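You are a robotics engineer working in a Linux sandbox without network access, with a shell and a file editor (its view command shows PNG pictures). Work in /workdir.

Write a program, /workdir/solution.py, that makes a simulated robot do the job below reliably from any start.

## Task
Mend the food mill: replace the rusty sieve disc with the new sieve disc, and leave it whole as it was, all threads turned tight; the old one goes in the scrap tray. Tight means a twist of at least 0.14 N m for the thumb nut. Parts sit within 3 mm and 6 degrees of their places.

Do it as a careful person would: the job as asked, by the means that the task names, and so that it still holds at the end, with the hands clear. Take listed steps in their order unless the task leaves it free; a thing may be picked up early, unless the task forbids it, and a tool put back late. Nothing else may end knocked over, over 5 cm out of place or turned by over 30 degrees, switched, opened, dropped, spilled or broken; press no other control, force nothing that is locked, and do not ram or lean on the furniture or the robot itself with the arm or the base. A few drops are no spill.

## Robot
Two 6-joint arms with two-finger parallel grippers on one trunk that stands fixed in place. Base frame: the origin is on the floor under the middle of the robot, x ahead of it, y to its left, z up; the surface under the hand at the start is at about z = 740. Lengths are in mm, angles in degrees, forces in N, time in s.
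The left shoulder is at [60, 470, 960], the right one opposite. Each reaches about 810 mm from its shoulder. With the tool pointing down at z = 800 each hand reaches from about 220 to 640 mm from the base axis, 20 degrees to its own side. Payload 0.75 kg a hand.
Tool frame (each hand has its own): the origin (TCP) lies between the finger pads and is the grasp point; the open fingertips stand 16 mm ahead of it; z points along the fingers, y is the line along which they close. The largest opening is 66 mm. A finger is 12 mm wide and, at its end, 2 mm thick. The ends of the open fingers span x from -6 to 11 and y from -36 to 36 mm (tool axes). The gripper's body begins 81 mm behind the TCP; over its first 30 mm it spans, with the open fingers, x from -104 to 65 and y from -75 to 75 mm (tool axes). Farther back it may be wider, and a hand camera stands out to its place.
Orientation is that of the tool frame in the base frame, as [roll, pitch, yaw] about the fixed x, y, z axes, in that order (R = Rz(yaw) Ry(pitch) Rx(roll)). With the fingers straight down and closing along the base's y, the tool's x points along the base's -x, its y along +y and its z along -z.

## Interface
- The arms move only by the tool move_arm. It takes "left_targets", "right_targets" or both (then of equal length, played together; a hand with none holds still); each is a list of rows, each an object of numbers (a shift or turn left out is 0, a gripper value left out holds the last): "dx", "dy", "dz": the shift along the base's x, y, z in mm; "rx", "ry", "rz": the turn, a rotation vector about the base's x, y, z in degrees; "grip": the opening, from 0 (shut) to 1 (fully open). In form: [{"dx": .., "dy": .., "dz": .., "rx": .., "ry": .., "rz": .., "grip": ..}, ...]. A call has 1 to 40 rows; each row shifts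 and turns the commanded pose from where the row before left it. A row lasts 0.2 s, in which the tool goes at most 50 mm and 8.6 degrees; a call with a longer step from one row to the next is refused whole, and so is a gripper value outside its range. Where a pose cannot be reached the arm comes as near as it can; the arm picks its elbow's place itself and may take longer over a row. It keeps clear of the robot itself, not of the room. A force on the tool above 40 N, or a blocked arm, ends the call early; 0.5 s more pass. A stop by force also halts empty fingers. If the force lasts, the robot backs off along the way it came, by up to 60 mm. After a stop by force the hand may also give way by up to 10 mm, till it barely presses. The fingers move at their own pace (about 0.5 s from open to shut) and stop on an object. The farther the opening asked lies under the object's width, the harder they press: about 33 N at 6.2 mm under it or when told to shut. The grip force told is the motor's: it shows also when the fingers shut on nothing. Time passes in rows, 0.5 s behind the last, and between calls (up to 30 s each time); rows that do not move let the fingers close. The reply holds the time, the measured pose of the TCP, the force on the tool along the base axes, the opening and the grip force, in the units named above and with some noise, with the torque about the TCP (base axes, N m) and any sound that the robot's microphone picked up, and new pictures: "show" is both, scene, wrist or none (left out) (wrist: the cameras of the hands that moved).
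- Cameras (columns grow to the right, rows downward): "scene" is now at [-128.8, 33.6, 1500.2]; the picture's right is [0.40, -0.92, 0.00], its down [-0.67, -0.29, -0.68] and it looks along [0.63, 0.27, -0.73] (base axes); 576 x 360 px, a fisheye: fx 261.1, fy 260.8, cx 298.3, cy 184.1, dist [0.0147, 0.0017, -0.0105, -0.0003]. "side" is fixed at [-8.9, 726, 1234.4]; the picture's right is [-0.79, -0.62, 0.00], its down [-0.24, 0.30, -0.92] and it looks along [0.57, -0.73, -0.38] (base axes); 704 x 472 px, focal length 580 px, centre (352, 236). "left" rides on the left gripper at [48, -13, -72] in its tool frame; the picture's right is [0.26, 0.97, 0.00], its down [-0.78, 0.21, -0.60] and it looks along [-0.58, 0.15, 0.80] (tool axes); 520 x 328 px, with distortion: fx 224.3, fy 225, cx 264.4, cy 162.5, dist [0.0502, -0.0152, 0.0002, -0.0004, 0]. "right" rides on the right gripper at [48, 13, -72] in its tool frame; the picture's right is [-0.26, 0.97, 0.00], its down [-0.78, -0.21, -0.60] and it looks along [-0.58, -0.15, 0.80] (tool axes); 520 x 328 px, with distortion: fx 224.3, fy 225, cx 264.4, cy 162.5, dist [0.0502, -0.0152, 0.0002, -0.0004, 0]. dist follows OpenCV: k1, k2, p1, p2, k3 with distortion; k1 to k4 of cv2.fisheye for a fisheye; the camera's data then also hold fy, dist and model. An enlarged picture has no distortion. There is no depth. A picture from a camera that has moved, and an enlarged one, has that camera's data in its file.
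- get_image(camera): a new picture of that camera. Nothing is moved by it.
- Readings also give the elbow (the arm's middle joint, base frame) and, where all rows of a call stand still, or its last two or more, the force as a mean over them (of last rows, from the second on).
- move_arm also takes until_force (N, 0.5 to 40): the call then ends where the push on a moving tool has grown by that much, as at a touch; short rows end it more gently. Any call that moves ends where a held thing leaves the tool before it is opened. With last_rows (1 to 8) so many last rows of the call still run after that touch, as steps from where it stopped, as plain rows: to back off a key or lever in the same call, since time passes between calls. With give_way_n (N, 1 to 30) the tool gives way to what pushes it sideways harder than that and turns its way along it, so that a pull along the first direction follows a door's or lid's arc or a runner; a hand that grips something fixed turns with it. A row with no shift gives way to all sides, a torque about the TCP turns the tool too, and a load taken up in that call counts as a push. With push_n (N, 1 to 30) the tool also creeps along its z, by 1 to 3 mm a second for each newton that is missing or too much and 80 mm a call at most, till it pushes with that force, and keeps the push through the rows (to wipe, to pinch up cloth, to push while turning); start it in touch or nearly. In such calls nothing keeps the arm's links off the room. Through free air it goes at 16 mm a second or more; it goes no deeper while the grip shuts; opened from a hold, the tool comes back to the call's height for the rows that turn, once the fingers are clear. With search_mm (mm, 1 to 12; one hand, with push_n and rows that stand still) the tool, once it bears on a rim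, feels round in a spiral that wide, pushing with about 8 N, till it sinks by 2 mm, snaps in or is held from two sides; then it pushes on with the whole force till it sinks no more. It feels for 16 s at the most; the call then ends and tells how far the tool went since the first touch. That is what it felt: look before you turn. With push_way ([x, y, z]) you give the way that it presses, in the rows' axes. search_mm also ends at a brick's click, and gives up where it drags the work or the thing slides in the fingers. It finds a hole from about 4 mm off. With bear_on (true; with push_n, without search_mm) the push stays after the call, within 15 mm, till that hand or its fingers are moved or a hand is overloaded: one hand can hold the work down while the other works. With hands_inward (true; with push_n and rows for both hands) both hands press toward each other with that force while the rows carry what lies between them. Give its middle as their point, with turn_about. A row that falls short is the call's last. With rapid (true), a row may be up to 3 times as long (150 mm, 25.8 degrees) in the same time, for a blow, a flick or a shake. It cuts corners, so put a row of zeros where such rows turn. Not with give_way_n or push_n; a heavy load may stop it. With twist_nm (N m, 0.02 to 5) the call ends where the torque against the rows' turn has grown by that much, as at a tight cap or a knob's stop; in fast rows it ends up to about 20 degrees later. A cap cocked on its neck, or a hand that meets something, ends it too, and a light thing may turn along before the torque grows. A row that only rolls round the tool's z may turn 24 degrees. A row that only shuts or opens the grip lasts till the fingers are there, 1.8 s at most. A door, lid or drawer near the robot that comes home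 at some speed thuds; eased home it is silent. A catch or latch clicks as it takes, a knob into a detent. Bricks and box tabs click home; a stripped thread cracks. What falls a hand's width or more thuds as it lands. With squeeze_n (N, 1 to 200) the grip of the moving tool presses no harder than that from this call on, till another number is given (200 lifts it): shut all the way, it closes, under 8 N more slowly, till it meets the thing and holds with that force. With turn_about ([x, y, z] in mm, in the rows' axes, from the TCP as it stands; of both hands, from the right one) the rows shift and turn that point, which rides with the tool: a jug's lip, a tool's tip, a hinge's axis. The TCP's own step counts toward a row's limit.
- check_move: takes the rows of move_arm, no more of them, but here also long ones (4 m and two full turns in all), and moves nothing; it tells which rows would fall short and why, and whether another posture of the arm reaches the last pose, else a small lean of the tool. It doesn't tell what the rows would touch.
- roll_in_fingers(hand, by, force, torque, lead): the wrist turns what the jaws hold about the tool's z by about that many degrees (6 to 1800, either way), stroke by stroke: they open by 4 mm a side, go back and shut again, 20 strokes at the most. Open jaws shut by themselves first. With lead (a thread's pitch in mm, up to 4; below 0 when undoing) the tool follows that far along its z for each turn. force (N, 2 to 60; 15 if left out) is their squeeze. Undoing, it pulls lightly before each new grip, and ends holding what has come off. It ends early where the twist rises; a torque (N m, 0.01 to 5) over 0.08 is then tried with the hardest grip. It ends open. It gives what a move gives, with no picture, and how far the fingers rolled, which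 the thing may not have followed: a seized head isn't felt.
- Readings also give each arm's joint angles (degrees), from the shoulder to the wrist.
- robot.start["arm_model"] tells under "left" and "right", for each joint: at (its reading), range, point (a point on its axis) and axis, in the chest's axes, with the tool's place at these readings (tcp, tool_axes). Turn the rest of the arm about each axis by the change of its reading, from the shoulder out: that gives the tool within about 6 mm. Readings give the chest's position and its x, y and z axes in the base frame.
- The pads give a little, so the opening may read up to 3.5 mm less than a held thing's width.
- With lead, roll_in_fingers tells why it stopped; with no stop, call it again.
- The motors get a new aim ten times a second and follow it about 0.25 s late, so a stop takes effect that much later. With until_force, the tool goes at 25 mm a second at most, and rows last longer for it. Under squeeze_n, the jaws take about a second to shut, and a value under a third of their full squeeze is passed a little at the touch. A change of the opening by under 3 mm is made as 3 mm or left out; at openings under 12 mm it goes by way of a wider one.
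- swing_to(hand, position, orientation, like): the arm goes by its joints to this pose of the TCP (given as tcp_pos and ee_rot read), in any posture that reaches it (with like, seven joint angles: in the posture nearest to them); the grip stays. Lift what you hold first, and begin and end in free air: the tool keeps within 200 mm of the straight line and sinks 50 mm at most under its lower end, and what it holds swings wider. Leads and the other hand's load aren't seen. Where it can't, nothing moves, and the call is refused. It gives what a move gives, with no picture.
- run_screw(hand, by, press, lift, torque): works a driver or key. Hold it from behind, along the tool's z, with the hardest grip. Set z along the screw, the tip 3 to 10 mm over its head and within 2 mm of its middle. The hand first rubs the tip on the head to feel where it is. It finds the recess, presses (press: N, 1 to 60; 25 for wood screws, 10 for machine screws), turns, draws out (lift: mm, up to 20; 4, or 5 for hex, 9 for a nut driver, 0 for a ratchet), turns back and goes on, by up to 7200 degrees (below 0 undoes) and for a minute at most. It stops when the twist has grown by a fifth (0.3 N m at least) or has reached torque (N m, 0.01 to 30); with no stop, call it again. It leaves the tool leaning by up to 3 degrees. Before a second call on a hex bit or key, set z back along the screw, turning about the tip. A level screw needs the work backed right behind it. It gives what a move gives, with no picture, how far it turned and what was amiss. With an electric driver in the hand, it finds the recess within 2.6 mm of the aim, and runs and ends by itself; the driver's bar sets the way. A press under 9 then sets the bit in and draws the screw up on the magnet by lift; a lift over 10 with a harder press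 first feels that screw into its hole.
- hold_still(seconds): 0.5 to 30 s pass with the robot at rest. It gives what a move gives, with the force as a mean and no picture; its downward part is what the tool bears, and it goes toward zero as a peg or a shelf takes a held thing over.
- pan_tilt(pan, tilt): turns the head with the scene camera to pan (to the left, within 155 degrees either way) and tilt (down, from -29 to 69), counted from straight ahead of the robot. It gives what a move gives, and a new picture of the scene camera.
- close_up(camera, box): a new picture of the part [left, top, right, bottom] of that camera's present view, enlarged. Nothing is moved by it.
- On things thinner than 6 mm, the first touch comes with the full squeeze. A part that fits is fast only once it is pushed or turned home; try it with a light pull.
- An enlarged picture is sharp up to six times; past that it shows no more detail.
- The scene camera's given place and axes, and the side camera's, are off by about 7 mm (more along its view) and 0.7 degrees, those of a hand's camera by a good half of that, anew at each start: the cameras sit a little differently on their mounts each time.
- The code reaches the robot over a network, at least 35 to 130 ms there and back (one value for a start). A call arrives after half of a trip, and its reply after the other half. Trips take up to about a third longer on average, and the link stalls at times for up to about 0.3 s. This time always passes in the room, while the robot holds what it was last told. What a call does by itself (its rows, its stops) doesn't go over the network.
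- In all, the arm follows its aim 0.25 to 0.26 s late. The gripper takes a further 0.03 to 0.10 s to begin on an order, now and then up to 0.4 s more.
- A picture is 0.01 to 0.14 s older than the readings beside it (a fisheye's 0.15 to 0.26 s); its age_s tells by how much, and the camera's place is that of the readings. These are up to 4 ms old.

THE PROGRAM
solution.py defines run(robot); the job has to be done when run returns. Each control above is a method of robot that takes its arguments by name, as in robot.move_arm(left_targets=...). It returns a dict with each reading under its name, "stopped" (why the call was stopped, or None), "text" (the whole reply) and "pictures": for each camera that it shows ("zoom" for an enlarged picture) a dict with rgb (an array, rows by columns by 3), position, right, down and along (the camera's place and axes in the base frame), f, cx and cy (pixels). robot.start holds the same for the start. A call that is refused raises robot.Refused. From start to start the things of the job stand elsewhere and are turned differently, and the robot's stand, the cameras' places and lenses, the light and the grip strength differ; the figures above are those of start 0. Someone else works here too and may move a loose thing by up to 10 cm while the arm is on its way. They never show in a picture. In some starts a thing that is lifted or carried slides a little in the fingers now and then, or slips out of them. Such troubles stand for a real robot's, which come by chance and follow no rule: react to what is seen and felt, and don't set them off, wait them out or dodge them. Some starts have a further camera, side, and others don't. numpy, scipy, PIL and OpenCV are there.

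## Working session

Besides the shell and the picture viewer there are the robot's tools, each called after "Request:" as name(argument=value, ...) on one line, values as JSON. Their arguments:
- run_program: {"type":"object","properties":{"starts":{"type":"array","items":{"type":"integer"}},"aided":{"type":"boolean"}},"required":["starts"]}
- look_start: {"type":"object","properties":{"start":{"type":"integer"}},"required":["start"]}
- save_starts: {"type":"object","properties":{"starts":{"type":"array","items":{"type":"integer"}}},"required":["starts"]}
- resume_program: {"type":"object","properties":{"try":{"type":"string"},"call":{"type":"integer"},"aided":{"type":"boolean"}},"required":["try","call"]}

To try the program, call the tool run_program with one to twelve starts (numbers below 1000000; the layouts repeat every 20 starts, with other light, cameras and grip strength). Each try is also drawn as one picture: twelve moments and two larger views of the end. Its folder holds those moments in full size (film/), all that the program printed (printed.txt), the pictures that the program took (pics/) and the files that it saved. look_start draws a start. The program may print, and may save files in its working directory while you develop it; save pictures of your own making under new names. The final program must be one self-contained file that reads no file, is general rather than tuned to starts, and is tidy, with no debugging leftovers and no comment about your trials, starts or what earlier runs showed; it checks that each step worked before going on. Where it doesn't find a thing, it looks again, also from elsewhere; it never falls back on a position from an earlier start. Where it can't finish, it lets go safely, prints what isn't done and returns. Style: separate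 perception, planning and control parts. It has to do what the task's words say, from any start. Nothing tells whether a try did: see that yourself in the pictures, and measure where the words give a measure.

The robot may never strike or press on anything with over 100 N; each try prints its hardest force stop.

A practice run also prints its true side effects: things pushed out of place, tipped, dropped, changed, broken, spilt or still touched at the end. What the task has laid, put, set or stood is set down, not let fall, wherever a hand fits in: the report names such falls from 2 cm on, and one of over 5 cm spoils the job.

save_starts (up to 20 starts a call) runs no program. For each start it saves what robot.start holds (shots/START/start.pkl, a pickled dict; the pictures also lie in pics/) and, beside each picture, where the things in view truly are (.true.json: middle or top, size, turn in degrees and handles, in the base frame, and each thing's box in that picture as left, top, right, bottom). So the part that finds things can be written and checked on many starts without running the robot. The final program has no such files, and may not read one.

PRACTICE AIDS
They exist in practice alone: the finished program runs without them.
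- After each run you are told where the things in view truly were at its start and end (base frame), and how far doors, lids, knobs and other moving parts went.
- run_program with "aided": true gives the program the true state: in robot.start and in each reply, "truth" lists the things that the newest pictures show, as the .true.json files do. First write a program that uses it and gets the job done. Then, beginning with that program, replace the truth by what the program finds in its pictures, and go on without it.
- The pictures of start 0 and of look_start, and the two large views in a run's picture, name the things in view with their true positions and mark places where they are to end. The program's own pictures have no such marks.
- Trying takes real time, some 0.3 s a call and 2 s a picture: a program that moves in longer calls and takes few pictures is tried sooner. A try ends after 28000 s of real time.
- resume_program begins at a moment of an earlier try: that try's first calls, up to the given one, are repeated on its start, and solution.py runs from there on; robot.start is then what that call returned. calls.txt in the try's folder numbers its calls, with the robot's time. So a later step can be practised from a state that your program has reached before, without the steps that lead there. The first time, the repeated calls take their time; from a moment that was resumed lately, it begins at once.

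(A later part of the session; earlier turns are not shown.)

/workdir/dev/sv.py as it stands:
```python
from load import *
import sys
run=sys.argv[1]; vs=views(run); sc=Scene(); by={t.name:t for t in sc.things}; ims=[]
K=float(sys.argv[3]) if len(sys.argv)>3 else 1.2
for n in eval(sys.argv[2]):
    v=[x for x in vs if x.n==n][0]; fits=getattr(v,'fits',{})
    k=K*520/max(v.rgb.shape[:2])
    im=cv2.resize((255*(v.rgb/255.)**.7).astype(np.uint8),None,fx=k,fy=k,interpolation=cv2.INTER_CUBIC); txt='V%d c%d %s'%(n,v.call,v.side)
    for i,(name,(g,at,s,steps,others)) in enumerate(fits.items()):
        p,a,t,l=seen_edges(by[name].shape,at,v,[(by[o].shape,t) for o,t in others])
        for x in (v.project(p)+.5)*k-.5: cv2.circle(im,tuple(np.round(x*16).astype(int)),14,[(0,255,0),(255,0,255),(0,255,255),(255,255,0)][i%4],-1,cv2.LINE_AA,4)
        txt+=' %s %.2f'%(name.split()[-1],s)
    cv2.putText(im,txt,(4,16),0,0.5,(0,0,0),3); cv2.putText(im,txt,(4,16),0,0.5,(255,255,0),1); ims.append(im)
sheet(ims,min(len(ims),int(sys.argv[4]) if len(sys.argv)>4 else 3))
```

```bash
cd /workdir; cat src/i_hand.py src/k_job.py src/l_run.py; cat dev/spy.py dev/m_job.py
```

```text
# =============================================================================
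# Control: taking, leaving and seating parts
# =============================================================================

class Handler:
    """Moves parts between the mill and the bench, guided by the cameras."""

    def __init__(self, team, eyes, scene):
        self.team, self.eyes, self.scene = team, eyes, scene

    def hover_over(self, part):
        """How far over its grasp a hand can safely look at a part."""
        if part.in_mill:
            return max(HOVER, TIP + 22 - part.seat - part.grip)
        return max(HOVER + 15, way_out(self.scene, part))

    def locate(self, arm, part, shift):
        """Sees from where the hand is just where a part lies."""
        scene = self.scene
        if part.in_mill or part.astray:
            view = self.eyes.look(arm, scene.bowl.outline, 0)
            self.scene.follow_mill([view], shift)
            found = part.astray or scene.refit(part, [view], freedom(1.5, 8, 3, 4), least=0.25)
        else:
            found = scene.refit(part, [self.eyes.look(arm, part.outline, shift + 5)], freedom(shift, 6, 2))
        if not found:
            raise Lost(part)

    def pick(self, arm, part, grasp):
        """Takes a part by its hub and lifts it clear."""
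        arm.focus = PAD
        self.team.travel(arm, arm.chain.posture(raised(standing(part) @ grasp, self.hover_over(part))))
        self.locate(arm, part, 8)
        arm.grip(part.width + SPARE)
        arm.slide(raised(standing(part) @ grasp, 24), 15, across=1.5, height=3, angle=1.5)
        self.locate(arm, part, 3)
        arm.slide(raised(standing(part) @ grasp, 8), 8, across=1.0, height=3, angle=1.0)
        if arm.slide(standing(part) @ grasp, 8) > 4 or abs(arm.grip(0) - part.width + 1.5) > 3:
            raise Lost(part)
        arm.load, arm.grasp = part, grasp
        self.lift(arm)

    def lift(self, arm):
        """Draws the held part straight up, off the spindle or the bench; leaves it if it sticks."""
        part, start = arm.load, arm.tool
        height = max(way_out(self.scene, part), 5)
        for rise_to in np.linspace(min(9, height / 2), height, int(height / 25) + 2):
            arm.follow(arm.line(raised(start, rise_to), 6), free=False)
            if arm.force[2] < -4:
                arm.lower(start, past=0)
                self.withdraw(arm, part)
                raise Stuck(part)
        self.feel_grip(arm)
        if part.in_mill and way_out(self.scene, part) > 5:
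            arm.follow(straight(arm.chain, arm.q, way_out(self.scene, part) * UP))
        part.in_mill = part.astray = False

    def withdraw(self, arm, part):
        """Opens the fingers and takes them up, away from a part."""
        arm.load = None
        arm.grip(part.width + SPARE)
        arm.follow(straight(arm.chain, arm.q, self.hover_over(part) * UP))

    def feel_grip(self, arm):
        """Looks how the held part sits in the fingers."""
        view = self.eyes.look(arm, arm.load.outline, 15)
        return self.eyes.check_grip(arm, [view]) or self.eyes.check_grip(arm, [view], 2.0)

    def put_down(self, arm, at, into=None):
        """Sets the held part down at a pose, which may be inside some thing, and lets go."""
        part = arm.load
        self.team.travel(arm, arm.chain.posture(raised(at @ arm.grasp, HOVER)))
        self.feel_grip(arm)
        if into and not self.scene.refit(into, [self.eyes.look(arm, into.outline)], freedom(8, 4), least=0.25):
            raise Lost(into)
        arm.focus = inverse(arm.grasp)[:3, 3]
        arm.slide(raised(at @ arm.grasp, 12), 10, across=2, height=3, angle=1)
        arm.lower(at @ arm.grasp)
        self.withdraw(arm, part)
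        part.pose = pose((*part.pose[:2, 3], at[2, 3]), at[:3, :3])

    def align(self, arm, watcher, goal, height):
        """Brings the held part in line with the spindle, at a height over its seat."""
        part = arm.load
        for _ in range(4):
            views = [self.eyes.look(arm, np.vstack([self.scene.bowl.outline, part.outline]), 0)]
            views += [self.eyes.watch(watcher, part)] if watcher else []
            self.scene.follow_mill(views, 3)
            if not (self.eyes.check_grip(arm, views, 0.5) or self.eyes.check_grip(arm, views, 1.5)):
                raise Trouble(f"the {part.name} can't be seen in the fingers")
            arm.focus = carry(inverse(arm.grasp), (0, 0, part.bore))
            error = arm.error(goal(height))
            if np.linalg.norm(error[:2]) < 0.5 and np.linalg.norm(error[3:]) < 1.0:
                break
            arm.settle(goal(height), across=0.4, height=2.5, angle=0.6)
            if np.linalg.norm(error[:2]) < 1.5 and np.linalg.norm(error[3:]) < 2.0:
                break

    def thread_on(self, arm):
        """Lowers the held part over the spindle onto its seat."""
        part = arm.load

        def goal(height):
            return raised(self.scene.seat(part), height) @ arm.grasp

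        self.team.travel(arm, arm.chain.posture(goal(lift_for(part))))
        self.feel_grip(arm)
        gates, setbacks = list(part.gates), 0
        arm.slide(goal(lift_for(part)), 10, across=1.5, height=3, angle=1.5)
        height, watcher = lift_for(part), self.eyes.post(arm)
        while True:
            self.align(arm, watcher, goal, height)
            gates = [gate for gate in gates if gate + 6 < height]
            stop = gates[0] + 5 if gates else part.rest
            part.in_mill = stop < part.gates[0]
            left = arm.lower(goal(stop), past=0 if gates else 6)
            if left < 3 and not gates:
                return
            setbacks += left >= 3
            if setbacks > 6:
                raise Trouble(f"the {part.name} doesn't go onto its seat")
            height = stop + left + (6 if left >= 3 else 0)
            if left >= 3:
                arm.follow(arm.line(goal(height), 6), free=False)

    def swing_crank(self, twist):
        """Turns the crank back by a twist, or some of it: the fingers shut gently round where its knob belongs."""
        scene, crank = self.scene, self.scene.crank
        goal = scene.seat(crank) @ upright(0, 0, 0, twist - np.clip(twist, -14, 14))
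        space = self.team.things(crank)
        for arm in self.team.nearest_first(goal[:3, 3]):
            tools = [goal @ grasp_at(KNOB, azimuth, tilt) for azimuth in (0, 180) for tilt in (0, 15, -15, 30)]
            tools = [tool for tool in tools
                     if ease(arm.chain, tool, raised(tool, 35)) > 0 and space.room(hand_at(tool, OPEN)) > 3]
            if tools:
                arm.focus = PAD
                self.team.travel(arm, arm.chain.posture(raised(tools[0], 35)))
                arm.grip(OPEN)
                arm.slide(tools[0], 8, across=0.6, height=3, angle=1.5)
                arm.grip(KNOB_WIDTH, 3)
                arm.grip(KNOB_WIDTH + SPARE)
                arm.follow(straight(arm.chain, arm.q, 35 * UP))
                return
        raise Trouble("the crank's knob is out of reach")


# =============================================================================
# The job
# =============================================================================

class Job:
    """The steps of mending the mill. What is due follows from where the things are."""

    MOST_STEPS = 70
    MOST_FAULTS = 4
    MOST_MISHAPS = 10

    def __init__(self, robot):
        self.robot, self.scene = robot, Scene()
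        self.team = Team(robot, self.scene)
        self.eyes = Eyes(robot, self.team, self.scene)
        self.handler = Handler(self.team, self.eyes, self.scene)
        self.driver = NutDriver(self.team, self.eyes, self.scene)
        self.surveyed = self.scrapped = self.checked = False

    def due(self):
        """The steps that are left, in their order: (words, function, arguments)."""
        scene = self.scene
        mended = self.scrapped and not scene.old.in_mill
        steps = [(not self.surveyed, "find the things", self.survey)]
        steps += [(thing.missing, f"find the {thing.name}", self.recover, thing) for thing in scene.things]
        steps += [(part.astray, f"take the {part.name} out of the bowl", self.rescue, part) for part in scene.parts]
        steps += [(scene.old.in_mill and part.in_mill, f"take off the {part.name}", self.remove, part)
                  for part in scene.parts[:1:-1]]
        steps += [(not mended, "put the rusty disc in the scrap tray", self.scrap)]
        steps += [(not (mended and scene.seated(part)) or self.team.holder(part),
                   f"put on the {part.name}", self.install, part) for part in scene.parts[1:]]
        steps += [(not self.driver.tight, "turn the thumb nut tight", self.tighten),
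                  (not self.checked, "check the mill", self.check)]
        return [step[1:] for step in steps if step[0]]

    def mend(self):
        """Does what is due until nothing is. What moves or slips is looked for and taken up again."""
        faults = 0
        for _ in range(self.MOST_STEPS):
            if not self.due():
                return self.team.rest()
            _, step, *things = self.due()[0]
            try:
                step(*things)
            except Lost as lost:
                lost.thing.missing = True
                lost.thing.mishaps += 3 if isinstance(lost, Stuck) else 1
                if lost.thing.mishaps > self.MOST_MISHAPS:
                    raise
            except (Trouble, self.robot.Refused):
                faults += 1
                if faults == self.MOST_FAULTS:
                    raise
                self.empty_hands()
                for thing in (self.scene.bowl, *things):
                    thing.missing = self.surveyed
        raise Trouble("too much went wrong")

    def survey(self):
        self.eyes.survey()
        self.surveyed = True

    def take(self, part, choose):
        """The arm that holds a part; if none does, the one that a function chooses picks it up."""
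        if self.team.holder(part):
            return self.team.holder(part)
        for _ in range(6):
            if lean_of(part.pose) < UPRIGHT:
                arm, grasp = choose(part)
                self.handler.pick(arm, part, grasp)
                return arm
            if not self.set_up(part):
                break
        raise Trouble(f"the {part.name} has fallen so that it can't be set up")

    def set_up(self, part):
        """Takes a fallen part out of the bowl, or turns it toward upright; False if no hand can."""
        arms = {arm.chain: arm for arm in self.team.nearest_first(part.pose[:3, 3]) if not arm.load}
        plan = righting(list(arms), self.scene, self.team.things(part), part)
        if not plan:
            return False
        chain, grasp, place = plan
        self.handler.pick(arms[chain], part, grasp)
        self.handler.put_down(arms[chain], place)
        if not self.eyes.inspect(part):
            raise Lost(part)
        return True

    def easiest(self, part, first=None):
        """An arm and a grasp for an upright part."""
        for arm in sorted(self.team.arms, key=lambda arm: arm is not first):
            options = grasps_for(arm.chain, self.team.things(part), part, standing(part), way_out(self.scene, part))
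            if options:
                return arm, options[0][1]
        raise Trouble(f"the {part.name} is out of reach")

    def for_seat(self, part, at):
        """An arm and a grasp that take a part at a pose and also seat it, or None."""
        for arm in self.team.arms:
            grasp = grasp_for_seat(arm.chain, self.team.things(part), self.scene, part, at)
            if grasp is not None:
                return arm, grasp

    def lay_aside(self, arm, near, suits=lambda at: True):
        part = arm.load
        at = next(filter(suits, places_for(arm.chain, self.scene, self.team.things(), part, arm.grasp, near)), None)
        if at is None:
            raise Trouble(f"there is no room for the {part.name}")
        self.handler.put_down(arm, at)

    def remove(self, part):
        """Takes the topmost part off the spindle and lays it beside the mill."""
        if part is self.scene.nut:
            self.driver.unscrew()
        arm = self.take(part, lambda part: self.easiest(part, self.driver.arm if part is self.scene.nut else None))
        self.lay_aside(arm, self.scene.bowl.pose[:3, 3] + (0, 200 * np.sign(arm.chain.shoulder[1]), 0))

    def scrap(self):
        """Puts the rusty disc in the tray; it goes by way of the bench if it has to change hands."""
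        scene, team, old = self.scene, self.team, self.scene.old
        bearer = team.nearest_first(scene.tray.pose[:3, 3])[0]
        arm = self.take(old, lambda part: self.easiest(part, bearer))
        space = team.things()
        value, at = max(((worth(arm.chain, space, old, at, arm.grasp, HOVER), at)
                         for at in alike_poses(old, raised(scene.tray.pose, TRAY_FLOOR))), key=lambda entry: entry[0])
        if value < 0:
            other = team.other(arm)
            self.lay_aside(arm, MIDWAY, lambda at: np.linalg.norm((at[:3, 3] - other.chain.shoulder)[:2]) < 660
                           and grasps_for(other.chain, space, old, at, HOVER))
            return team.retire(arm)
        self.handler.put_down(arm, at, scene.tray)
        self.handler.locate(arm, old, 5)
        self.scrapped = np.abs(carry(inverse(scene.tray.pose), old.pose[:3, 3])).max() < 20

    def install(self, part):
        """Puts a part on the spindle; first somewhere else, if the hand that can take it can't seat it."""
        scene = self.scene
        if self.uncover(part):
            return
        arm = self.take(part, lambda part: self.for_seat(part, standing(part)) or self.easiest(part))
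        value, at = best_seat(arm.chain, self.team.things(), scene, part, arm.grasp)
        if value < 0:
            return self.lay_aside(arm, MIDWAY, lambda at: self.for_seat(part, at))
        part.yaw_in_mill = yaw_of(inverse(scene.bowl.pose) @ at)
        self.handler.thread_on(arm)
        self.handler.withdraw(arm, part)
        self.handler.locate(arm, part, 3)

    def tighten(self):
        """Screws the nut on; one that doesn't get tight on its seat is taken off again."""
        self.driver.screw_on()
        if not self.driver.tight:
            self.remove(self.scene.nut)

    def check(self):
        """Looks the mill over. A crank that the nut has dragged along is turned back, and the nut tried again."""
        scene = self.scene
        for _ in range(14):
            views = self.eyes.confirm(scene.bowl)
            scene.crank.pose, _ = self.scene.fit_on_spindle(scene.crank, views)
            twist = scene.off_seat(scene.crank)[3]
            if abs(twist) < 3:
                break
            self.driver.tight = False
            self.handler.swing_crank(twist)
        for part in (scene.bridge, scene.crank, scene.nut):
            if not scene.refit(part, views, freedom(1.5, 6, 3, 4), least=0.25):
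                raise Lost(part)
        self.checked = self.driver.tight and all(map(scene.seated, scene.parts[1:]))

    def uncover(self, part):
        """Takes off the topmost part that lies over this one; False if there is none."""
        above = [other for other in self.scene.parts if other.in_mill and other.seat > part.seat]
        if above:
            self.remove(above[-1])
        return bool(above)

    def recover(self, thing):
        """Finds a thing again. A part that is nowhere to be seen may lie in the bowl, under the others."""
        self.clear_hands()
        if not thing.seat:
            self.eyes.confirm(thing)
        elif not self.eyes.find(thing):
            thing.pose = None
            if not self.uncover(self.scene.old):
                raise Trouble(f"the {thing.name} is nowhere to be seen")
            return
        thing.missing = False

    def rescue(self, part):
        """Gets a part out of the bowl, or else takes off what is in the way."""
        if not self.set_up(part):
            part.missing = True
            if not self.uncover(self.scene.old):
                raise Trouble(f"the {part.name} has fallen so that it can't be taken")

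    def clear_hands(self):
        """Takes the hands, with what they hold, away from whatever they are near."""
        for arm in self.team.arms:
            if self.team.things().room(arm.bodies(arm.tool)) < 15:
                arm.relax()
                if arm.load:
                    self.handler.lift(arm)
                else:
                    arm.grip(max(arm.opening, self.scene.bridge.width + 10))
                    arm.follow(straight(arm.chain, arm.q, HOVER * UP))

    def empty_hands(self):
        """Sets down what the hands hold, and takes them away."""
        self.clear_hands()
        for arm in self.team.arms:
            if arm.load:
                self.lay_aside(arm, arm.tool[:3, 3])
        self.team.rest()


def run(robot):
    job = Job(robot)
    try:
        job.mend()
    except (Trouble, robot.Refused) as trouble:
        left = [words for words, *_ in job.due()] or ["take the hands to their rest"]
        print(f"Stopped: {trouble}. Not done: {'; '.join(left)}.")
        try:
            job.empty_hands()
        except (Trouble, robot.Refused) as further:
            print(f"The hands could not be cleared: {further}.")


# ---------------------------------------------------------------- development only
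import resource, pickle, time as _time, os, traceback
np.set_printoptions(precision=2,suppress=True,linewidth=220)
LOG=open('log.txt','w'); DEPTH=[0]; SAVED=[]; CALLS=[0]; TRUTH={}; T0=_time.time(); JOB=[None]
def P(*a): print('%4d %s'%(CALLS[0],'  '*DEPTH[0]),*a,file=LOG,flush=True)
def brief(x):
    if isinstance(x,Thing): return x.name
    if isinstance(x,Arm): return x.side
    if isinstance(x,Exception): return type(x).__name__+' '+str(x)
    if isinstance(x,View): return 'V%s'%getattr(x,'n','?')
    if isinstance(x,np.ndarray) and x.shape==(4,4): return '<%.1f %.1f %.1f y%.1f l%.1f>'%(*x[:3,3],yaw_of(x),lean_of(x))
    if isinstance(x,np.ndarray): return str(x) if x.size<8 else 'arr'
    if isinstance(x,(list,tuple)): return '['+','.join(brief(i) for i in x[:5])+']'
    if isinstance(x,(float,np.floating)): return '%.2f'%x
    if isinstance(x,(int,str,bool,np.bool_,np.integer)) or x is None: return str(x)
    return type(x).__name__
def spy(cls,*names,after=None,quiet=False):
    for name in names:
        def make(f,name):
            def g(self,*a,**k):
                head='%s(%s)'%(name,', '.join(brief(x) for x in ([self] if isinstance(self,Arm) else [])+list(a)))
                if not quiet: P(head)
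                DEPTH[0]+=1
                try: r=f(self,*a,**k)
                except Exception as e:
                    DEPTH[0]-=1; P('!!',name,type(e).__name__,brief(list(e.args))); raise
                DEPTH[0]-=1
                extra=after(self,*a) if after else ''
                if quiet: P(head,'->',brief(r),extra)
                elif r is not None or extra: P('=',name,brief(r),extra)
                return r
            return g
        if hasattr(cls,name): setattr(cls,name,make(getattr(cls,name),name))
def stow(v):
    if v.rgb is not None:
        v.png=cv2.imencode('.jpg',np.ascontiguousarray(v.rgb),[cv2.IMWRITE_JPEG_QUALITY,97,cv2.IMWRITE_JPEG_SAMPLING_FACTOR,cv2.IMWRITE_JPEG_SAMPLING_FACTOR_444])[1]; v.rgb=v.tensor=None
_init=View.__init__
def _vinit(self,picture):
    _init(self,picture)
    if picture.get('_new'):
        picture['_new']=False; self.n=len(SAVED); self.call=CALLS[0]; SAVED.append(self)
        if len(SAVED)>8: SAVED[-9].tensor=None
        if len(SAVED)>32: stow(SAVED[-33])
View.__init__=_vinit
_fit=fit; LAST=[None]
def fit(shape,guess,views,steps,others=(),tries=2):
    r=_fit(shape,guess,views,steps,others,tries); LAST[0]=(difference(guess,r[0]),r[1])
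    name=[t.name for t in JOB[0].scene.things if t.shape is shape] if JOB[0] else []
    if name and QUIET[0]==0:
        for v in views: v.__dict__.setdefault('fits',{})[name[0]]=(guess,r[0],r[1],steps,[([t.name for t in JOB[0].scene.things if t.shape is o[0]][0],o[1]) for o in others])
    return r
QUIET=[0]
class Robot:
    def __init__(self,robot): self.robot=robot; self.start=robot.start; self.Refused=robot.Refused
    def __getattr__(self,name):
        f=getattr(self.robot,name)
        def g(**k):
            CALLS[0]+=1; r=f(**k)
            for p in (r.get('pictures') or {}).values(): p['_new']=True
            for t in r.get('truth') or []: TRUTH.setdefault(t['name'],{}).update(t,call=CALLS[0])
            if r.get('stopped'): P('STOP',name,r['stopped'])
            if 'out of reach' in r.get('text',''): P('SHORT',[l for l in r['text'].split('\n') if 'out of reach' in l])
            if r.get('sound'): P('SOUND',r['sound'])
            return r
        return g
def tell(*names):
    out=[]
    for n,t in TRUTH.items():
        if any(k in n for k in names) and t['call']>CALLS[0]-12: out.append('%s %s y%s t%s'%(n.split()[-1] if 'rusty' not in n else 'rusty',[int(v) for v in t.get('centre') or t.get('top')],t.get('yaw'),t.get('tilt')))
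    return ' T: '+'; '.join(out) if out else ''
def save_views():
    out=[]
    for v in SAVED:
        stow(v); d={k:x for k,x in v.__dict__.items() if k not in('hands','tensor','rgb')}; d['hand_poses']=[t for _,t in v.hands]; out.append(d)
    pickle.dump(out,open('views.pkl','wb'))
STATES={}
def checkpoint(job,name):
    STATES[CALLS[0]]=dict(name=name,things={t.name:{k:v for k,v in t.__dict__.items() if k in('pose','in_mill','yaw_in_mill','missing','astray')} for t in job.scene.things},job=(job.surveyed,job.scrapped,job.checked,job.driver.tight),
        arms=[dict(chain=dict(a.chain.__dict__),aim=a.aim.copy(),q=a.q.copy(),opening=a.opening,trim=a.trim.copy(),bias=a.bias.copy(),grasp=a.grasp,load=a.load and a.load.name) for a in job.team.arms])
    pickle.dump(STATES,open('states.pkl','wb')); P('CHECKPOINT',name,'%.0fs'%(_time.time()-T0),'%dMB'%(resource.getrusage(0).ru_maxrss/1024))
def restore(robot,run,call):
    s=int(run.split('start')[1]); st=pickle.load(open('/workdir/shots/%d/start.pkl'%(s%20),'rb')); state=pickle.load(open('/workdir/runs/%s/states.pkl'%run,'rb'))[call]
    CALLS[0]=call; r=robot.hold_still(seconds=.5); st.update({k:v for k,v in r.items() if k not in('pictures','chest position','chest axes')})
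    st['pictures']={c:robot.get_image(camera=c)['pictures'][c] for c in('left','right')}
    robot.start=st; job=Job(robot); by={t.name:t for t in job.scene.things}
    for n,d in state['things'].items(): by[n].__dict__.update(d)
    job.surveyed,job.scrapped,job.checked,job.driver.tight=state.get('job',(True,False,False,False))
    for a,d in zip(job.team.arms,state['arms']):
        a.chain.__dict__.update(d['chain']); a.aim,a.trim,a.bias,a.grasp=d['aim'],d['trim'],d['bias'],d['grasp']; a.load=by.get(d['load']); a.take(r)
    return job
def guarded(f):
    try: f()
    except Exception: P(traceback.format_exc()); print(traceback.format_exc()[-600:])
    finally: save_views(); P('END %.0fs'%(_time.time()-T0))
TURN=NutDriver.turn_to
spy(Scene,'refit',quiet=True,after=lambda s,t,*a:'s%.2f d%s %s'%(LAST[0][1],LAST[0][0],brief(t.pose)))
spy(Scene,'anchor',quiet=True,after=lambda s,*a:'s%.2f d%s'%(LAST[0][1],LAST[0][0][:3]))
spy(Eyes,'survey','calibrate','inspect','find','post','peer','on_spindle')
spy(Scene,"sightings","fit_on_spindle","search_bowl","identify",quiet=True)
spy(Arm,'grip','press','lower',quiet=True,after=lambda s,*a:'F%s'%s.force)
spy(Arm,'settle',quiet=True,after=lambda s,t,*a:str(s.error(t)))
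_cal=calibrate
def calibrate(chains,views):
    r=_cal(chains,views); P('calibrated',len(views),r,*[c.errors for c in chains.values()]); return r
spy(Handler,'swing_crank','pick','put_down','align','thread_on','locate','feel_grip',after=lambda s,*a:'')
spy(Handler,'withdraw','lift',quiet=True,after=lambda s,arm,*a:'F%s'%arm.force)
spy(NutDriver,'unscrew','approach','screw_on','creep')
spy(NutDriver,'turn_to',quiet=True,after=lambda s,*a:'az%.1f F%s Tz%.2f'%(s.azimuth,s.arm.force,s.arm.torque[2]))
spy(NutDriver,'measure',quiet=True,after=lambda s,*a:tell('bowl','nut','crank'))
spy(Job,'recover','set_up','rescue','check','tighten','uncover','empty_hands','clear_hands')
spy(Job,'take','lay_aside','scrap','remove','install',after=lambda s,*a:tell(*([a[0].name.split()[-1]] if a and isinstance(a[0],Thing) else []),'bowl'))
_recover=Job.recover
def recover(self,thing):
    _recover(self,thing); P('FOUND',thing.name,brief(thing.pose),'mid',None if thing.pose is None else carry(thing.pose,(thing.shape.corners.min(0)+thing.shape.corners.max(0))/2),'astray',thing.astray,'in_mill',thing.in_mill,tell(thing.name.split()[0] if 'new' not in thing.name else 'sieve','bowl'))
Job.recover=recover
def verbose():
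    _send=Arm.send
    def send(self,rows,**o):
        a0=self.q; r=_send(self,rows,**o)
        P('send',self.side,len(rows),'q',self.q.round(1),'res',self.aim_for(self.q)-self.aim,'trim',self.trim,'F',self.force,'T',self.torque,[l for l in self.reply['text'].split('\n') if 'short' in l or 'reach' in l or 'near' in l]); return r
    Arm.send=send

def stepwise(job,until=None):
    due=job.due; last=[None]
    def d():
        r=due(); name=r[0][0] if r else 'end'
        if last[0]!=CALLS[0]:
            last[0]=CALLS[0]; checkpoint(job,'next: '+name)
            if job.surveyed: P('SEATS',{p.name:np.round(job.scene.off_seat(p),1).tolist() for p in job.scene.parts if p.in_mill and p.pose is not None})
        return [] if until and until in name else r
    job.due=d
    try: job.mend(); print('DONE',{t.name:t.mishaps for t in job.scene.things if t.mishaps})
    except (Trouble,job.robot.Refused) as e:
        job.due=due; print('FAILED',e,[w for w,*_ in job.due()]); P('FAILED',e); checkpoint(job,'failed'); P(traceback.format_exc()); job.empty_hands()
def run(robot):
    robot=Robot(robot); job=JOB[0]=restore(robot,*RESUME[:2]) if RESUME else Job(robot)
    guarded(lambda: stepwise(job,UNTIL))
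```

```bash
cd /workdir; grep -n "STOP" runs/039_start29/log.txt | head; grep -n -B14 -A22 "STOP" runs/039_start29/log.txt | cut -c1-170 | head -70
```

```text
183: 280        STOP move_arm stopped in row 9 (left hand): the held thing left the tool; the commanded pose is now the measured one
169- 261      settle(left, <405.4 1.6 911.4 y50.0 l172.0>) -> 2.82 [-0.44  1.18 -3.39  0.52  0.48 -0.35]
170- 262      grip(left, 0, 30) -> 28.20 F[-1.9  1.7  0.4]
171- 264      press(left, 7.00) -> None F[-1.2  0.  11.4]
172- 265      turn_to(-49.92) -> True az-50.2 F[ 1.9 -1.9  7.8] Tz-0.03
173- 266      turn_to(30) -> True az29.4 F[-3.2  3.9  7.8] Tz-0.02
174- 268      grip(left, 41.90) -> 42.20 F[ 0.4 -0.1  1.2]
175- 269      turn_to(-130) -> True az-130.0 F[ 1.8 -2.1  0.4] Tz0.00
176- 270        refit(food mill, [V49], arr) -> True s0.62 d[-0.06 -0.86  0.    0.    0.   -4.2 ] <404.5 -0.4 740.0 y-93.4 l0.0>
177- 270        refit(thumb nut, [V49], arr) -> True s0.62 d[-0.    0.04  0.4   0.    0.    0.  ] <404.5 -0.4 891.6 y-93.4 l0.0>
178- 270      measure() -> 5.61  T: bowl [410, 53, 821] y-93.0 t0; crank [387, -17, 883] y-126.0 t4; nut [404, 6, 900] y-17.0 t0
179- 276      settle(left, <405.4 0.7 911.8 y50.0 l172.0>) -> 2.66 [-0.34 -0.11  3.19  0.08  0.14 -0.17]
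180- 277      grip(left, 0, 30) -> 28.50 F[ 2.8 -3.8  0.7]
181- 278      press(left, 7.00) -> None F[ 5.7 -4.8 14.6]
182- 279      turn_to(-49.90) -> True az-50.2 F[-4.6  6.2  6.3] Tz-0.03
183: 280        STOP move_arm stopped in row 9 (left hand): the held thing left the tool; the commanded pose is now the measured one
184- 280      turn_to(30) -> False az-5.9 F[ 2.4 -6.4  2. ] Tz-0.01
185- 282      grip(left, 41.90) -> 41.60 F[ 0.6 -1.8  0.1]
186- 283      turn_to(-130) -> True az-129.2 F[ 4.1 -2.  -1.2] Tz0.04
187- 284        refit(food mill, [V50], arr) -> False s0.24 d[-1.09 -3.73  0.    0.    0.    0.  ] <404.5 -0.4 740.0 y-93.4 l0.0>
188- 284      !! measure Lost [the food mill is not where it was]
189- 284    !! unscrew Lost [the food mill is not where it was]
190- 284  !! remove Lost [the food mill is not where it was]
191- 284  CHECKPOINT next: find the food mill 429s
192- 284  SEATS {'rusty disc': [0.0, 0.0, 0.0, 0.0], 'paddle': [0.2, 0.0, 0.3, 0.0], 'bridge': [0.0, 0.0, 0.0, 0.0], 'crank': [0.1, 0.5, 2.2, -0.0], 'thumb nut': [0.0, 5.
193- 284  recover(food mill)
194- 284    clear_hands()
195- 286      grip(left, 42.20) -> 42.20 F[ 4.7 -7.4  0.6]
196- 288    inspect(food mill, [40,55,70])
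197- 293        sightings(food mill, [V51,V52], [<0.0 0.0 0.0 y0.0 l0.0>], [369.47 -35.41 705.  ], [439.47  34.59 775.  ]) -> [[<385.4 -21.2 740.0 y-105.2 l0.0>,0.74],[<3
198- 293      identify(food mill, [V51,V52]) -> [<385.6 -21.6 740.0 y-105.1 l0.0>,0.65] 
199- 293    = inspect [V51,V52] 
200- 293  FOUND food mill <385.6 -21.6 740.0 y-105.1 l0.0> mid [400.92  21.35 821.4 ] astray False in_mill False  T: bowl [400, 29, 821] y-104.0 t0
201- 293  CHECKPOINT next: take off the thumb nut 442s
202- 293  SEATS {'rusty disc': [0.0, 0.0, 0.0, 0.0], 'paddle': [0.2, 0.0, 0.3, 0.0], 'bridge': [0.0, 0.0, 0.0, 0.0], 'crank': [0.1, 0.5, 2.2, -0.0], 'thumb nut': [0.0, 5.
203- 293  remove(thumb nut)
204- 293    unscrew()
205- 293      approach(-100)
```

```bash
cd /workdir; grep -n -B22 -A8 "Lost" runs/039_start23/log.txt | cut -c1-170 | head -60; cat dev/offline.py; cat dev/mk.sh; cat dev/ed.py
```

```text
515- 479        locate(right, new disc, 8)
516- 480          refit(new disc, [V95], arr) -> True s0.67 d[-0.57  0.45 -1.06  0.    0.    0.29] <298.9 43.6 738.9 y115.3 l0.0>
517- 481        grip(right, 34.20) -> 33.80 F[ 0.5  1.8 -1.4]
518- 482        settle(right, <296.0 41.5 787.4 y-144.7 l154.0>) -> 0.80 [0.55 1.07 0.3  0.1  0.07 0.06]
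519- 482        locate(right, new disc, 3)
520- 483          refit(new disc, [V96], arr) -> True s0.63 d[0.08 0.07 0.07 0.   0.   0.3 ] <299.0 43.6 739.0 y115.3 l0.0>
521- 488        settle(right, <296.1 41.6 771.4 y-144.7 l154.0>) -> 0.47 [ 0.02  0.47 -0.32 -0.04 -0.   -0.01]
522- 492        settle(right, <296.1 41.6 763.4 y-144.7 l154.0>) -> 0.63 [ 0.05 -0.37 -0.24  0.03  0.08 -0.24]
523- 493        grip(right, 0) -> 20.00 F[1.2 2.3 0.1]
524- 496          feel_grip(right)
525- 497            refit(new disc, [V97], arr) -> True s0.65 d[-0.55 -0.49 -0.02  0.22  0.42 -0.  ] <298.5 42.9 785.4 y115.5 l0.4>
526- 497          = feel_grip True 
527- 497        lift(right) -> None F[-1.4 -2.1 -2.3]
528- 497    = take right  T: bowl [390, -99, 821] y-116.0 t0; disc [307, 43, 799] y42.0 t0; rusty [527, 194, 757] y-147.0 t0
529- 497    thread_on(right)
530- 498      feel_grip(right)
531- 499        refit(new disc, [V98], arr) -> True s0.62 d[ 0.11 -0.73 -0.04 -0.03 -0.29  0.  ] <357.2 -136.7 927.4 y23.8 l0.4>
532- 499      = feel_grip True 
533- 500      settle(right, <356.1 -134.2 952.3 y124.1 l154.0>) -> 0.17 [ 0.08 -0.25 -0.32  0.05  0.12 -0.17]
534- 500      post(right)
535- 500      align(right, None, function, 154.80)
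536- 501        refit(food mill, [V99], arr) -> False s0.00 d[0. 0. 0. 0. 0. 0.] <357.4 -137.4 740.0 y-116.3 l0.0>
537: 501      !! align Lost [the food mill is not where it was]
538: 501    !! thread_on Lost [the food mill is not where it was]
539: 501  !! install Lost [the food mill is not where it was]
540- 501  CHECKPOINT next: find the food mill 576s
541- 501  SEATS {}
542- 501  recover(food mill)
543- 501    clear_hands()
544- 501    inspect(food mill, [40,55,70])
545- 506        sightings(food mill, [V100,V101], [<0.0 0.0 0.0 y0.0 l0.0>], [ 322.42 -172.41  705.  ], [ 392.42 -102.41  775.  ]) -> [[<358.4 -138.7 740.0 y-115.9 l0.0>,
546- 506      identify(food mill, [V100,V101]) -> [<358.2 -138.9 740.0 y-115.9 l0.0>,0.71] 
547- 506    = inspect [V100,V101] 
from cases import *
def team_at(run,call):
    S=pickle.load(open(f'/workdir/runs/{run}/states.pkl','rb')); st=S[max(c for c in S if c<=call)]
    sc,by=scene_at(run,call); r=type('R',(),{})(); r.start=start(int(run.split('start')[1])); T=Team(r,sc)
    for a,d in zip(T.arms,st['arms']):
        a.chain.__dict__.update(d['chain']); a.trim=d['trim']; a.q=d.get('q',d['aim']-(a.aim_for(d['aim'])-d['aim'])); a.load=by.get(d['load']); a.grasp=d['grasp']; a.opening=d.get('opening',a.load.width if a.load else 42)
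    return T,sc
#!/bin/bash
# mk.sh main [resume tuple] [until]
cd /workdir; (cat src/*.py dev/spy.py; echo "RESUME=${2:-None}; UNTIL=${3:-None}"; cat dev/$1.py) > solution.py; python -m py_compile solution.py && python -m pyflakes solution.py 2>/dev/null | head
def sub(f,a,b,n=1):
    s=open('/workdir/src/'+f.removesuffix('.py')+'.py').read(); assert a in s,(f,a); open('/workdir/src/'+f.removesuffix('.py')+'.py','w').write(s.replace(a,b,n))
def between(f,a,b,new):
    s=open('/workdir/src/'+f.removesuffix('.py')+'.py').read(); i=s.index(a); j=s.index(b,i) if b else len(s); open('/workdir/src/'+f.removesuffix('.py')+'.py','w').write(s[:i]+new+s[j:])
```

```bash
cd /workdir; grep -n -E "refit\(food mill|measure\(\)|settle|press|turn_to|unscrew|screw_on|approach" runs/039_start29/log.txt | sed -n 1,125p | cut -c1-150 | awk 'NR>0' | sed -e 's/refit(food mill, \[V[0-9]*\], arr) -> //' -e 's/  */ /g' | head -120
```

```text
26: 68 unscrew()
27: 68 approach(-130)
28: 70 True s0.67 d[ 0.19 0.7 0. 0. 0. -0.14] <409.0 2.7 740.0 y-91.9 l0.0>
32: 75 settle(left, <409.9 3.7 921.6 y50.0 l172.0>) -> 0.82 [-0.61 -0.55 1.52 -0.1 -0.02 -0.19]
33: 77 settle(left, <409.9 3.7 906.6 y50.0 l172.0>) -> 0.81 [-0.76 0.28 -1.34 0.09 0.03 0.08]
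34: 78 True s0.55 d[ 0.07 -0.07 0. 0. 0. 1.83] <409.0 2.6 740.0 y-90.1 l0.0>
36: 78 measure() -> -0.59 T: bowl [413, 56, 821] y-91.0 t0; crank [390, -12, 883] y-131.0 t3; nut [408, 9, 894] y-91.0 t0
37: 84 settle(left, <409.9 3.7 905.6 y50.0 l172.0>) -> 0.68 [ 0.3 -0.16 -0.06 -0.16 -0.01 0.37]
39: 86 press(left, 12.00) -> None F[ 2.5 -3.9 12.2]
40: 87 turn_to(-90, 4) -> True az-90.0 F[ 3. -2.1 12.1] Tz-0.02
41: 88 turn_to(-30.00) -> True az-30.1 F[ 3.8 -5.7 15.9] Tz-0.01
42: 89 turn_to(30) -> True az29.6 F[ 2.3 -6. 16.7] Tz-0.05
44: 92 turn_to(-130) -> True az-130.0 F[ 2.8 -3.6 0.7] Tz-0.03
45: 93 True s0.63 d[-0.34 0.14 0. 0. 0. -1.82] <408.7 2.7 740.0 y-91.9 l0.0>
47: 93 measure() -> -0.17 T: bowl [413, 56, 821] y-91.0 t0; crank [390, -12, 883] y-131.0 t3; nut [408, 9, 894] y72.0 t0
48: 99 settle(left, <409.6 3.8 906.0 y50.0 l172.0>) -> 1.10 [ 0.29 -0.47 0.18 0.05 0.14 -0.05]
50: 102 press(left, 12.00) -> None F[ 7.9 -9.7 19.2]
51: 103 turn_to(-90, 4) -> True az-90.1 F[ 1.5 -2. 15.3] Tz0.01
52: 104 turn_to(-30.03) -> True az-30.3 F[ 2.6 -4.3 16.6] Tz0.00
53: 105 turn_to(30) -> True az29.6 F[ 5.9 -9.8 18.7] Tz0.00
55: 108 turn_to(-130) -> True az-130.0 F[ 5.8 -5.5 0.6] Tz-0.04
56: 109 True s0.63 d[-0.67 -0.17 0. 0. 0. -0.13] <408.0 2.6 740.0 y-92.0 l0.0>
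58: 109 measure() -> 0.18 T: bowl [412, 56, 821] y-91.0 t0; crank [389, -13, 883] y-130.0 t4; nut [408, 9, 895] y-133.0 t0
59: 115 settle(left, <408.9 3.7 906.4 y50.0 l172.0>) -> 1.52 [ 0.04 -0.14 1.83 -0.04 0.06 0.01]
61: 117 press(left, 7.00) -> None F[-0.1 -0.9 7.3]
62: 118 turn_to(-50.05) -> True az-50.2 F[-0.1 -0.5 9.1] Tz0.01
63: 119 turn_to(30) -> True az29.9 F[ 1.9 -5.3 12.1] Tz0.06
65: 122 turn_to(-130) -> True az-130.0 F[-4.2 4.9 -2.1] Tz0.04
66: 123 True s0.65 d[-0.14 -0.28 0. 0. 0. -0. ] <407.9 2.3 740.0 y-92.0 l0.0>
68: 123 measure() -> 1.03 T: bowl [412, 55, 821] y-91.0 t0; crank [389, -13, 883] y-129.0 t4; nut [407, 9, 895] y26.0 t0
69: 129 settle(left, <408.8 3.4 907.2 y50.0 l172.0>) -> 0.75 [-0.11 -0.36 -0.82 0.05 0.11 -0.23]
71: 131 press(left, 7.00) -> None F[ 4.5 -6.2 10.5]
72: 132 turn_to(-49.89) -> True az-50.1 F[ 3.8 -5.5 11.3] Tz-0.06
73: 133 turn_to(30) -> True az29.6 F[-2.3 2.2 4.5] Tz-0.06
75: 136 turn_to(-130) -> True az-129.9 F[ 4.2 -5. 1.2] Tz-0.02
76: 137 True s0.61 d[-0.09 -0.36 0. 0. 0. -0.06] <407.8 1.9 740.0 y-92.1 l0.0>
78: 137 measure() -> 1.60 T: bowl [412, 55, 821] y-91.0 t0; crank [389, -14, 883] y-129.0 t4; nut [407, 9, 896] y-173.0 t0
79: 143 settle(left, <408.7 3.0 907.8 y50.0 l172.0>) -> 2.84 [-0.01 -1.42 1.56 -0.24 -0.23 0.19]
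81: 145 press(left, 7.00) -> None F[ 6.5 -7.2 9.4]
82: 146 turn_to(-50.06) -> True az-50.4 F[ 0.2 -2.4 5.9] Tz-0.07
83: 147 turn_to(30) -> True az29.5 F[ 0.3 -0.8 2.3] Tz-0.09
85: 150 turn_to(-130) -> True az-129.9 F[-1.6 2.9 -1.2] Tz0.00
86: 151 True s0.55 d[-1.11 -0.16 0. 0. 0. -0.38] <406.7 1.8 740.0 y-92.5 l0.0>
88: 151 measure() -> 1.67 T: bowl [411, 55, 821] y-92.0 t0; crank [388, -14, 883] y-129.0 t4; nut [406, 8, 896] y-14.0 t0
89: 153 settle(left, <407.5 2.8 907.9 y50.0 l172.0>) -> 0.87 [-0.14 0.41 -0.77 -0.07 0. 0. ]
91: 156 press(left, 7.00) -> None F[ 4.8 -4.9 14.3]
92: 157 turn_to(-50.02) -> True az-50.3 F[ 2.5 -4.4 6. ] Tz0.01
93: 158 turn_to(30) -> True az29.6 F[ 5.4 -7.9 10.3] Tz-0.01
95: 161 turn_to(-130) -> True az-130.2 F[-4.2 5.1 -2.6] Tz0.00
96: 162 True s0.64 d[-0.44 -0.14 0. 0. 0. 3.43] <406.3 1.6 740.0 y-89.0 l0.0>
98: 162 measure() -> 2.58 T: bowl [411, 54, 821] y-92.0 t0; crank [388, -14, 883] y-129.0 t4; nut [406, 8, 897] y145.0 t0
99: 168 settle(left, <407.1 2.7 908.8 y50.0 l172.0>) -> 1.18 [ 0.15 0.15 -1.41 0.29 0.15 0.03]
101: 171 press(left, 7.00) -> None F[-1.6 2.8 6.4]
102: 172 turn_to(-49.98) -> True az-50.2 F[-1. 0.1 6.8] Tz0.01
103: 173 turn_to(30) -> True az29.8 F[-2.3 4.2 5.8] Tz-0.07
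105: 176 turn_to(-130) -> True az-129.6 F[ 0.2 -1.1 0.8] Tz0.00
106: 177 True s0.61 d[-0.19 -0.09 0. 0. 0. 0.41] <406.1 1.6 740.0 y-88.6 l0.0>
108: 177 measure() -> 2.66 T: bowl [411, 54, 821] y-92.0 t0; crank [388, -14, 883] y-128.0 t4; nut [405, 8, 897] y-55.0 t0
109: 183 settle(left, <406.9 2.7 908.9 y50.0 l172.0>) -> 1.79 [-0.27 -0.2 2.15 0.22 0.15 -0.16]
111: 185 press(left, 7.00) -> None F[ 0.8 -0.6 7. ]
112: 186 turn_to(-49.95) -> True az-50.2 F[ 2.4 -2.4 14.4] Tz-0.04
113: 187 turn_to(30) -> True az29.8 F[ 5.1 -7.8 13.3] Tz0.03
115: 190 turn_to(-130) -> True az-129.7 F[ 1.8 -3.7 -0.2] Tz0.02
116: 191 True s0.63 d[-0.49 -0.56 0. 0. 0. -0.21] <405.6 1.0 740.0 y-88.8 l0.0>
118: 191 measure() -> 2.89 T: bowl [411, 54, 821] y-92.0 t0; crank [387, -14, 883] y-128.0 t4; nut [405, 8, 897] y105.0 t0
119: 197 settle(left, <406.5 2.2 909.1 y50.0 l172.0>) -> 0.55 [-0.02 -0.28 0.46 -0.02 0.04 -0.24]
121: 199 press(left, 7.00) -> None F[ 2.7 -3.3 9.5]
122: 200 turn_to(-49.88) -> True az-50.1 F[ 1.7 -3. 5.2] Tz0.00
123: 201 turn_to(30) -> True az29.5 F[ 2. -4.6 8.3] Tz-0.08
125: 204 turn_to(-130) -> True az-129.8 F[ 1.5 -1.3 -0.6] Tz-0.01
126: 205 True s0.62 d[-0.27 0.21 0. 0. 0. 0.06] <405.3 1.2 740.0 y-88.8 l0.0>
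128: 205 measure() -> 3.08 T: bowl [411, 54, 821] y-92.0 t0; crank [388, -15, 883] y-128.0 t4; nut [405, 8, 898] y-97.0 t0
129: 211 settle(left, <406.2 2.4 909.3 y50.0 l172.0>) -> 2.39 [ 0.05 -0.35 2.86 0.18 0.1 -0.1 ]
131: 213 press(left, 7.00) -> None F[ 2. -4. 5.7]
132: 214 turn_to(-50.01) -> True az-50.1 F[-1.4 1.9 3.1] Tz-0.04
133: 215 turn_to(30) -> True az29.8 F[ 3.3 -5.9 9.2] Tz0.00
135: 218 turn_to(-130) -> True az-129.8 F[ 5.7 -6.9 1.4] Tz-0.02
136: 219 True s0.57 d[-0.65 -0.17 0. 0. 0. -0.2 ] <404.6 1.0 740.0 y-89.0 l0.0>
138: 219 measure() -> 3.61 T: bowl [410, 54, 821] y-92.0 t0; crank [387, -15, 883] y-127.0 t4; nut [404, 8, 898] y64.0 t0
139: 222 settle(left, <405.5 2.2 909.8 y50.0 l172.0>) -> 0.91 [ 0.08 0.2 -1.09 0.01 -0.06 0.08]
141: 224 press(left, 7.00) -> None F[ 0. -1.5 6.1]
142: 225 turn_to(-50.04) -> True az-50.1 F[ 2. -1.6 5.2] Tz0.00
143: 226 turn_to(30) -> True az29.5 F[ 1.3 -3.3 7.5] Tz-0.02
145: 229 turn_to(-130) -> True az-129.9 F[ 6.1 -6.9 0.5] Tz-0.01
146: 230 True s0.62 d[-0.02 0.16 0. 0. 0. -0.26] <404.6 1.2 740.0 y-89.2 l0.0>
148: 230 measure() -> 4.24 T: bowl [410, 54, 821] y-92.0 t0; crank [387, -15, 883] y-126.0 t4; nut [404, 8, 899] y-135.0 t0
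149: 236 settle(left, <405.5 2.3 910.4 y50.0 l172.0>) -> 3.04 [-0.69 0.78 -3.65 0.51 0.47 -0.01]
151: 238 press(left, 7.00) -> None F[ 3.7 -5.9 12.1]
152: 239 turn_to(-50.01) -> True az-50.1 F[-1.7 1.3 3. ] Tz-0.01
153: 240 turn_to(30) -> True az29.6 F[ 0.1 -0.3 7.5] Tz0.01
155: 243 turn_to(-130) -> True az-130.1 F[ 4.7 -5.6 2. ] Tz0.02
156: 244 True s0.56 d[ 0.07 -0.44 0. 0. 0. 0.13] <404.7 0.8 740.0 y-89.1 l0.0>
158: 244 measure() -> 4.66 T: bowl [410, 54, 821] y-93.0 t0; crank [387, -16, 883] y-126.0 t4; nut [404, 7, 899] y23.0 t0
159: 247 settle(left, <405.6 1.9 910.9 y50.0 l172.0>) -> 0.99 [-0.26 0.42 -1.02 0.36 0.23 0.01]
161: 249 press(left, 7.00) -> None F[ 6.3 -8.6 13.3]
162: 250 turn_to(-50.06) -> True az-50.2 F[ 0.7 -0.8 4. ] Tz0.06
163: 251 turn_to(30) -> True az29.8 F[ 3.2 -6. 14.7] Tz-0.01
165: 254 turn_to(-130) -> True az-129.7 F[ 4.6 -5.7 1.1] Tz0.02
166: 255 True s0.62 d[-0.17 -0.31 0. 0. 0. -0.07] <404.5 0.4 740.0 y-89.2 l0.0>
168: 255 measure() -> 5.20 T: bowl [410, 53, 821] y-93.0 t0; crank [387, -16, 883] y-126.0 t4; nut [404, 7, 900] y-177.0 t0
169: 261 settle(left, <405.4 1.6 911.4 y50.0 l172.0>) -> 2.82 [-0.44 1.18 -3.39 0.52 0.48 -0.35]
171: 264 press(left, 7.00) -> None F[-1.2 0. 11.4]
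172: 265 turn_to(-49.92) -> True az-50.2 F[ 1.9 -1.9 7.8] Tz-0.03
173: 266 turn_to(30) -> True az29.4 F[-3.2 3.9 7.8] Tz-0.02
175: 269 turn_to(-130) -> True az-130.0 F[ 1.8 -2.1 0.4] Tz0.00
176: 270 True s0.62 d[-0.06 -0.86 0. 0. 0. -4.2 ] <404.5 -0.4 740.0 y-93.4 l0.0>
178: 270 measure() -> 5.61 T: bowl [410, 53, 821] y-93.0 t0; crank [387, -17, 883] y-126.0 t4; nut [404, 6, 900] y-17.0 t0
179: 276 settle(left, <405.4 0.7 911.8 y50.0 l172.0>) -> 2.66 [-0.34 -0.11 3.19 0.08 0.14 -0.17]
181: 278 press(left, 7.00) -> None F[ 5.7 -4.8 14.6]
182: 279 turn_to(-49.90) -> True az-50.2 F[-4.6 6.2 6.3] Tz-0.03
184: 280 turn_to(30) -> False az-5.9 F[ 2.4 -6.4 2. ] Tz-0.01
186: 283 turn_to(-130) -> True az-129.2 F[ 4.1 -2. -1.2] Tz0.04
187: 284 False s0.24 d[-1.09 -3.73 0. 0. 0. 0. ] <404.5 -0.4 740.0 y-93.4 l0.0>
189: 284 !! unscrew Lost [the food mill is not where it was]
204: 293 unscrew()
205: 293 approach(-100)
206: 296 True s0.79 d[0.26 0.59 0. 0. 0. 0.09] <385.8 -21.0 740.0 y-105.0 l0.0>
210: 299 settle(right, <385.8 -21.0 926.2 y80.0 l180.0>) -> 0.41 [ 0.4 0.09 0.59 0.03 -0.07 -0.05]
211: 300 settle(right, <385.8 -21.0 911.2 y80.0 l180.0>) -> 0.25 [-0.02 -0.06 0.49 -0.03 0.09 -0.07]
212: 301 True s0.74 d[ 0.04 0.09 0. 0. 0. -0.04] <385.9 -21.0 740.0 y-105.1 l0.0>
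```

```bash
cd /workdir; sed -n 204,232p runs/039_start29/log.txt | cut -c1-170; sed -n 276,284p runs/039_start29/calls.txt | cut -c1-250; cd dev; python sv.py 039_start29 "[48,49,50,51]" 0.8 2
```

```text
 293    unscrew()
 293      approach(-100)
 296          refit(food mill, [V53], arr) -> True s0.79 d[0.26 0.59 0.   0.   0.   0.09] <385.8 -21.0 740.0 y-105.0 l0.0>
 296          refit(thumb nut, [V53], arr) -> True s0.63 d[-0.01  0.08  0.07  0.    0.    0.  ] <385.8 -21.0 891.7 y-105.0 l0.0>
 296        measure(8) -> 5.68  T: bowl [400, 29, 821] y-104.0 t0; crank [364, -34, 883] y-137.0 t4; nut [385, -15, 900] y-100.0 t0
 297        grip(right, 41.90) -> 41.90 F[3.  4.3 1.6]
 299        settle(right, <385.8 -21.0 926.2 y80.0 l180.0>) -> 0.41 [ 0.4   0.09  0.59  0.03 -0.07 -0.05]
 300        settle(right, <385.8 -21.0 911.2 y80.0 l180.0>) -> 0.25 [-0.02 -0.06  0.49 -0.03  0.09 -0.07]
 301        refit(food mill, [V54], arr) -> True s0.74 d[ 0.04  0.09  0.    0.    0.   -0.04] <385.9 -21.0 740.0 y-105.1 l0.0>
 301        refit(thumb nut, [V54], arr) -> True s0.63 d[-0.05  0.09 -0.38  0.    0.    0.  ] <385.8 -20.9 891.3 y-105.1 l0.0>
 301      measure() -> 5.30  T: bowl [400, 29, 821] y-104.0 t0; crank [364, -34, 883] y-137.0 t4; nut [385, -15, 900] y-100.0 t0
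 301      settle(right, <385.8 -20.9 910.8 y80.0 l180.0>) -> 0.19 [-0.02  0.04  0.11 -0.03  0.09 -0.07]
 302      grip(right, 0, 30) -> 28.80 F[ 0.6  1.4 -0.3]
 305      press(right, 7.00) -> None F[ 3.3  4.9 15. ]
 306      turn_to(55.02) -> True az54.8 F[ 4.5  6.2 16.8] Tz-0.01
 307      turn_to(210) -> True az209.9 F[ 4.2  5.5 13. ] Tz-0.03
 309      grip(right, 41.90) -> 41.90 F[ 2.5  2.2 -0.2]
 310      turn_to(-100) -> True az-99.9 F[ 1.   1.  -0.6] Tz-0.01
 311        refit(food mill, [V55], arr) -> True s0.76 d[-0.36 -0.12  0.    0.    0.    0.03] <385.5 -21.1 740.0 y-105.0 l0.0>
 311        refit(thumb nut, [V55], arr) -> True s0.67 d[-0.04  0.06  0.79  0.    0.    0.  ] <385.5 -21.0 892.1 y-105.0 l0.0>
 311      measure() -> 6.09  T: bowl [400, 29, 821] y-104.0 t0; crank [364, -34, 883] y-138.0 t4; nut [385, -15, 900] y-151.0 t0
 314      settle(right, <385.5 -21.0 911.6 y80.0 l180.0>) -> 0.86 [ 0.4  -0.14  0.15 -0.16  0.07 -0.13]
 315      grip(right, 0, 30) -> 28.80 F[-1.7 -2.6  0. ]
 318      press(right, 7.00) -> None F[ 7.6  9.8 14.4]
 319      turn_to(55.04) -> True az54.8 F[ 7.3  9.3 14.9] Tz-0.01
 320      turn_to(210) -> True az210.0 F[1.1 1.8 9.2] Tz0.02
 322      grip(right, 41.90) -> 41.60 F[-1.2 -2.4 -1. ]
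 323      turn_to(-100) -> True az-99.8 F[ 1.3  0.5 -0.3] Tz0.01
 324        refit(food mill, [V56], arr) -> True s0.79 d[-0.31 -0.85  0.    0.    0.   -0.36] <385.2 -21.9 740.0 y-105.4 l0.0>
276 593.3 s move_arm
277 594.8 s move_arm
278 596.0 s move_arm
279 600.0 s move_arm
280 602.5 s move_arm
281 603.3 s move_arm
282 604.3 s move_arm
283 609.5 s move_arm
284 609.6 s close_up
```

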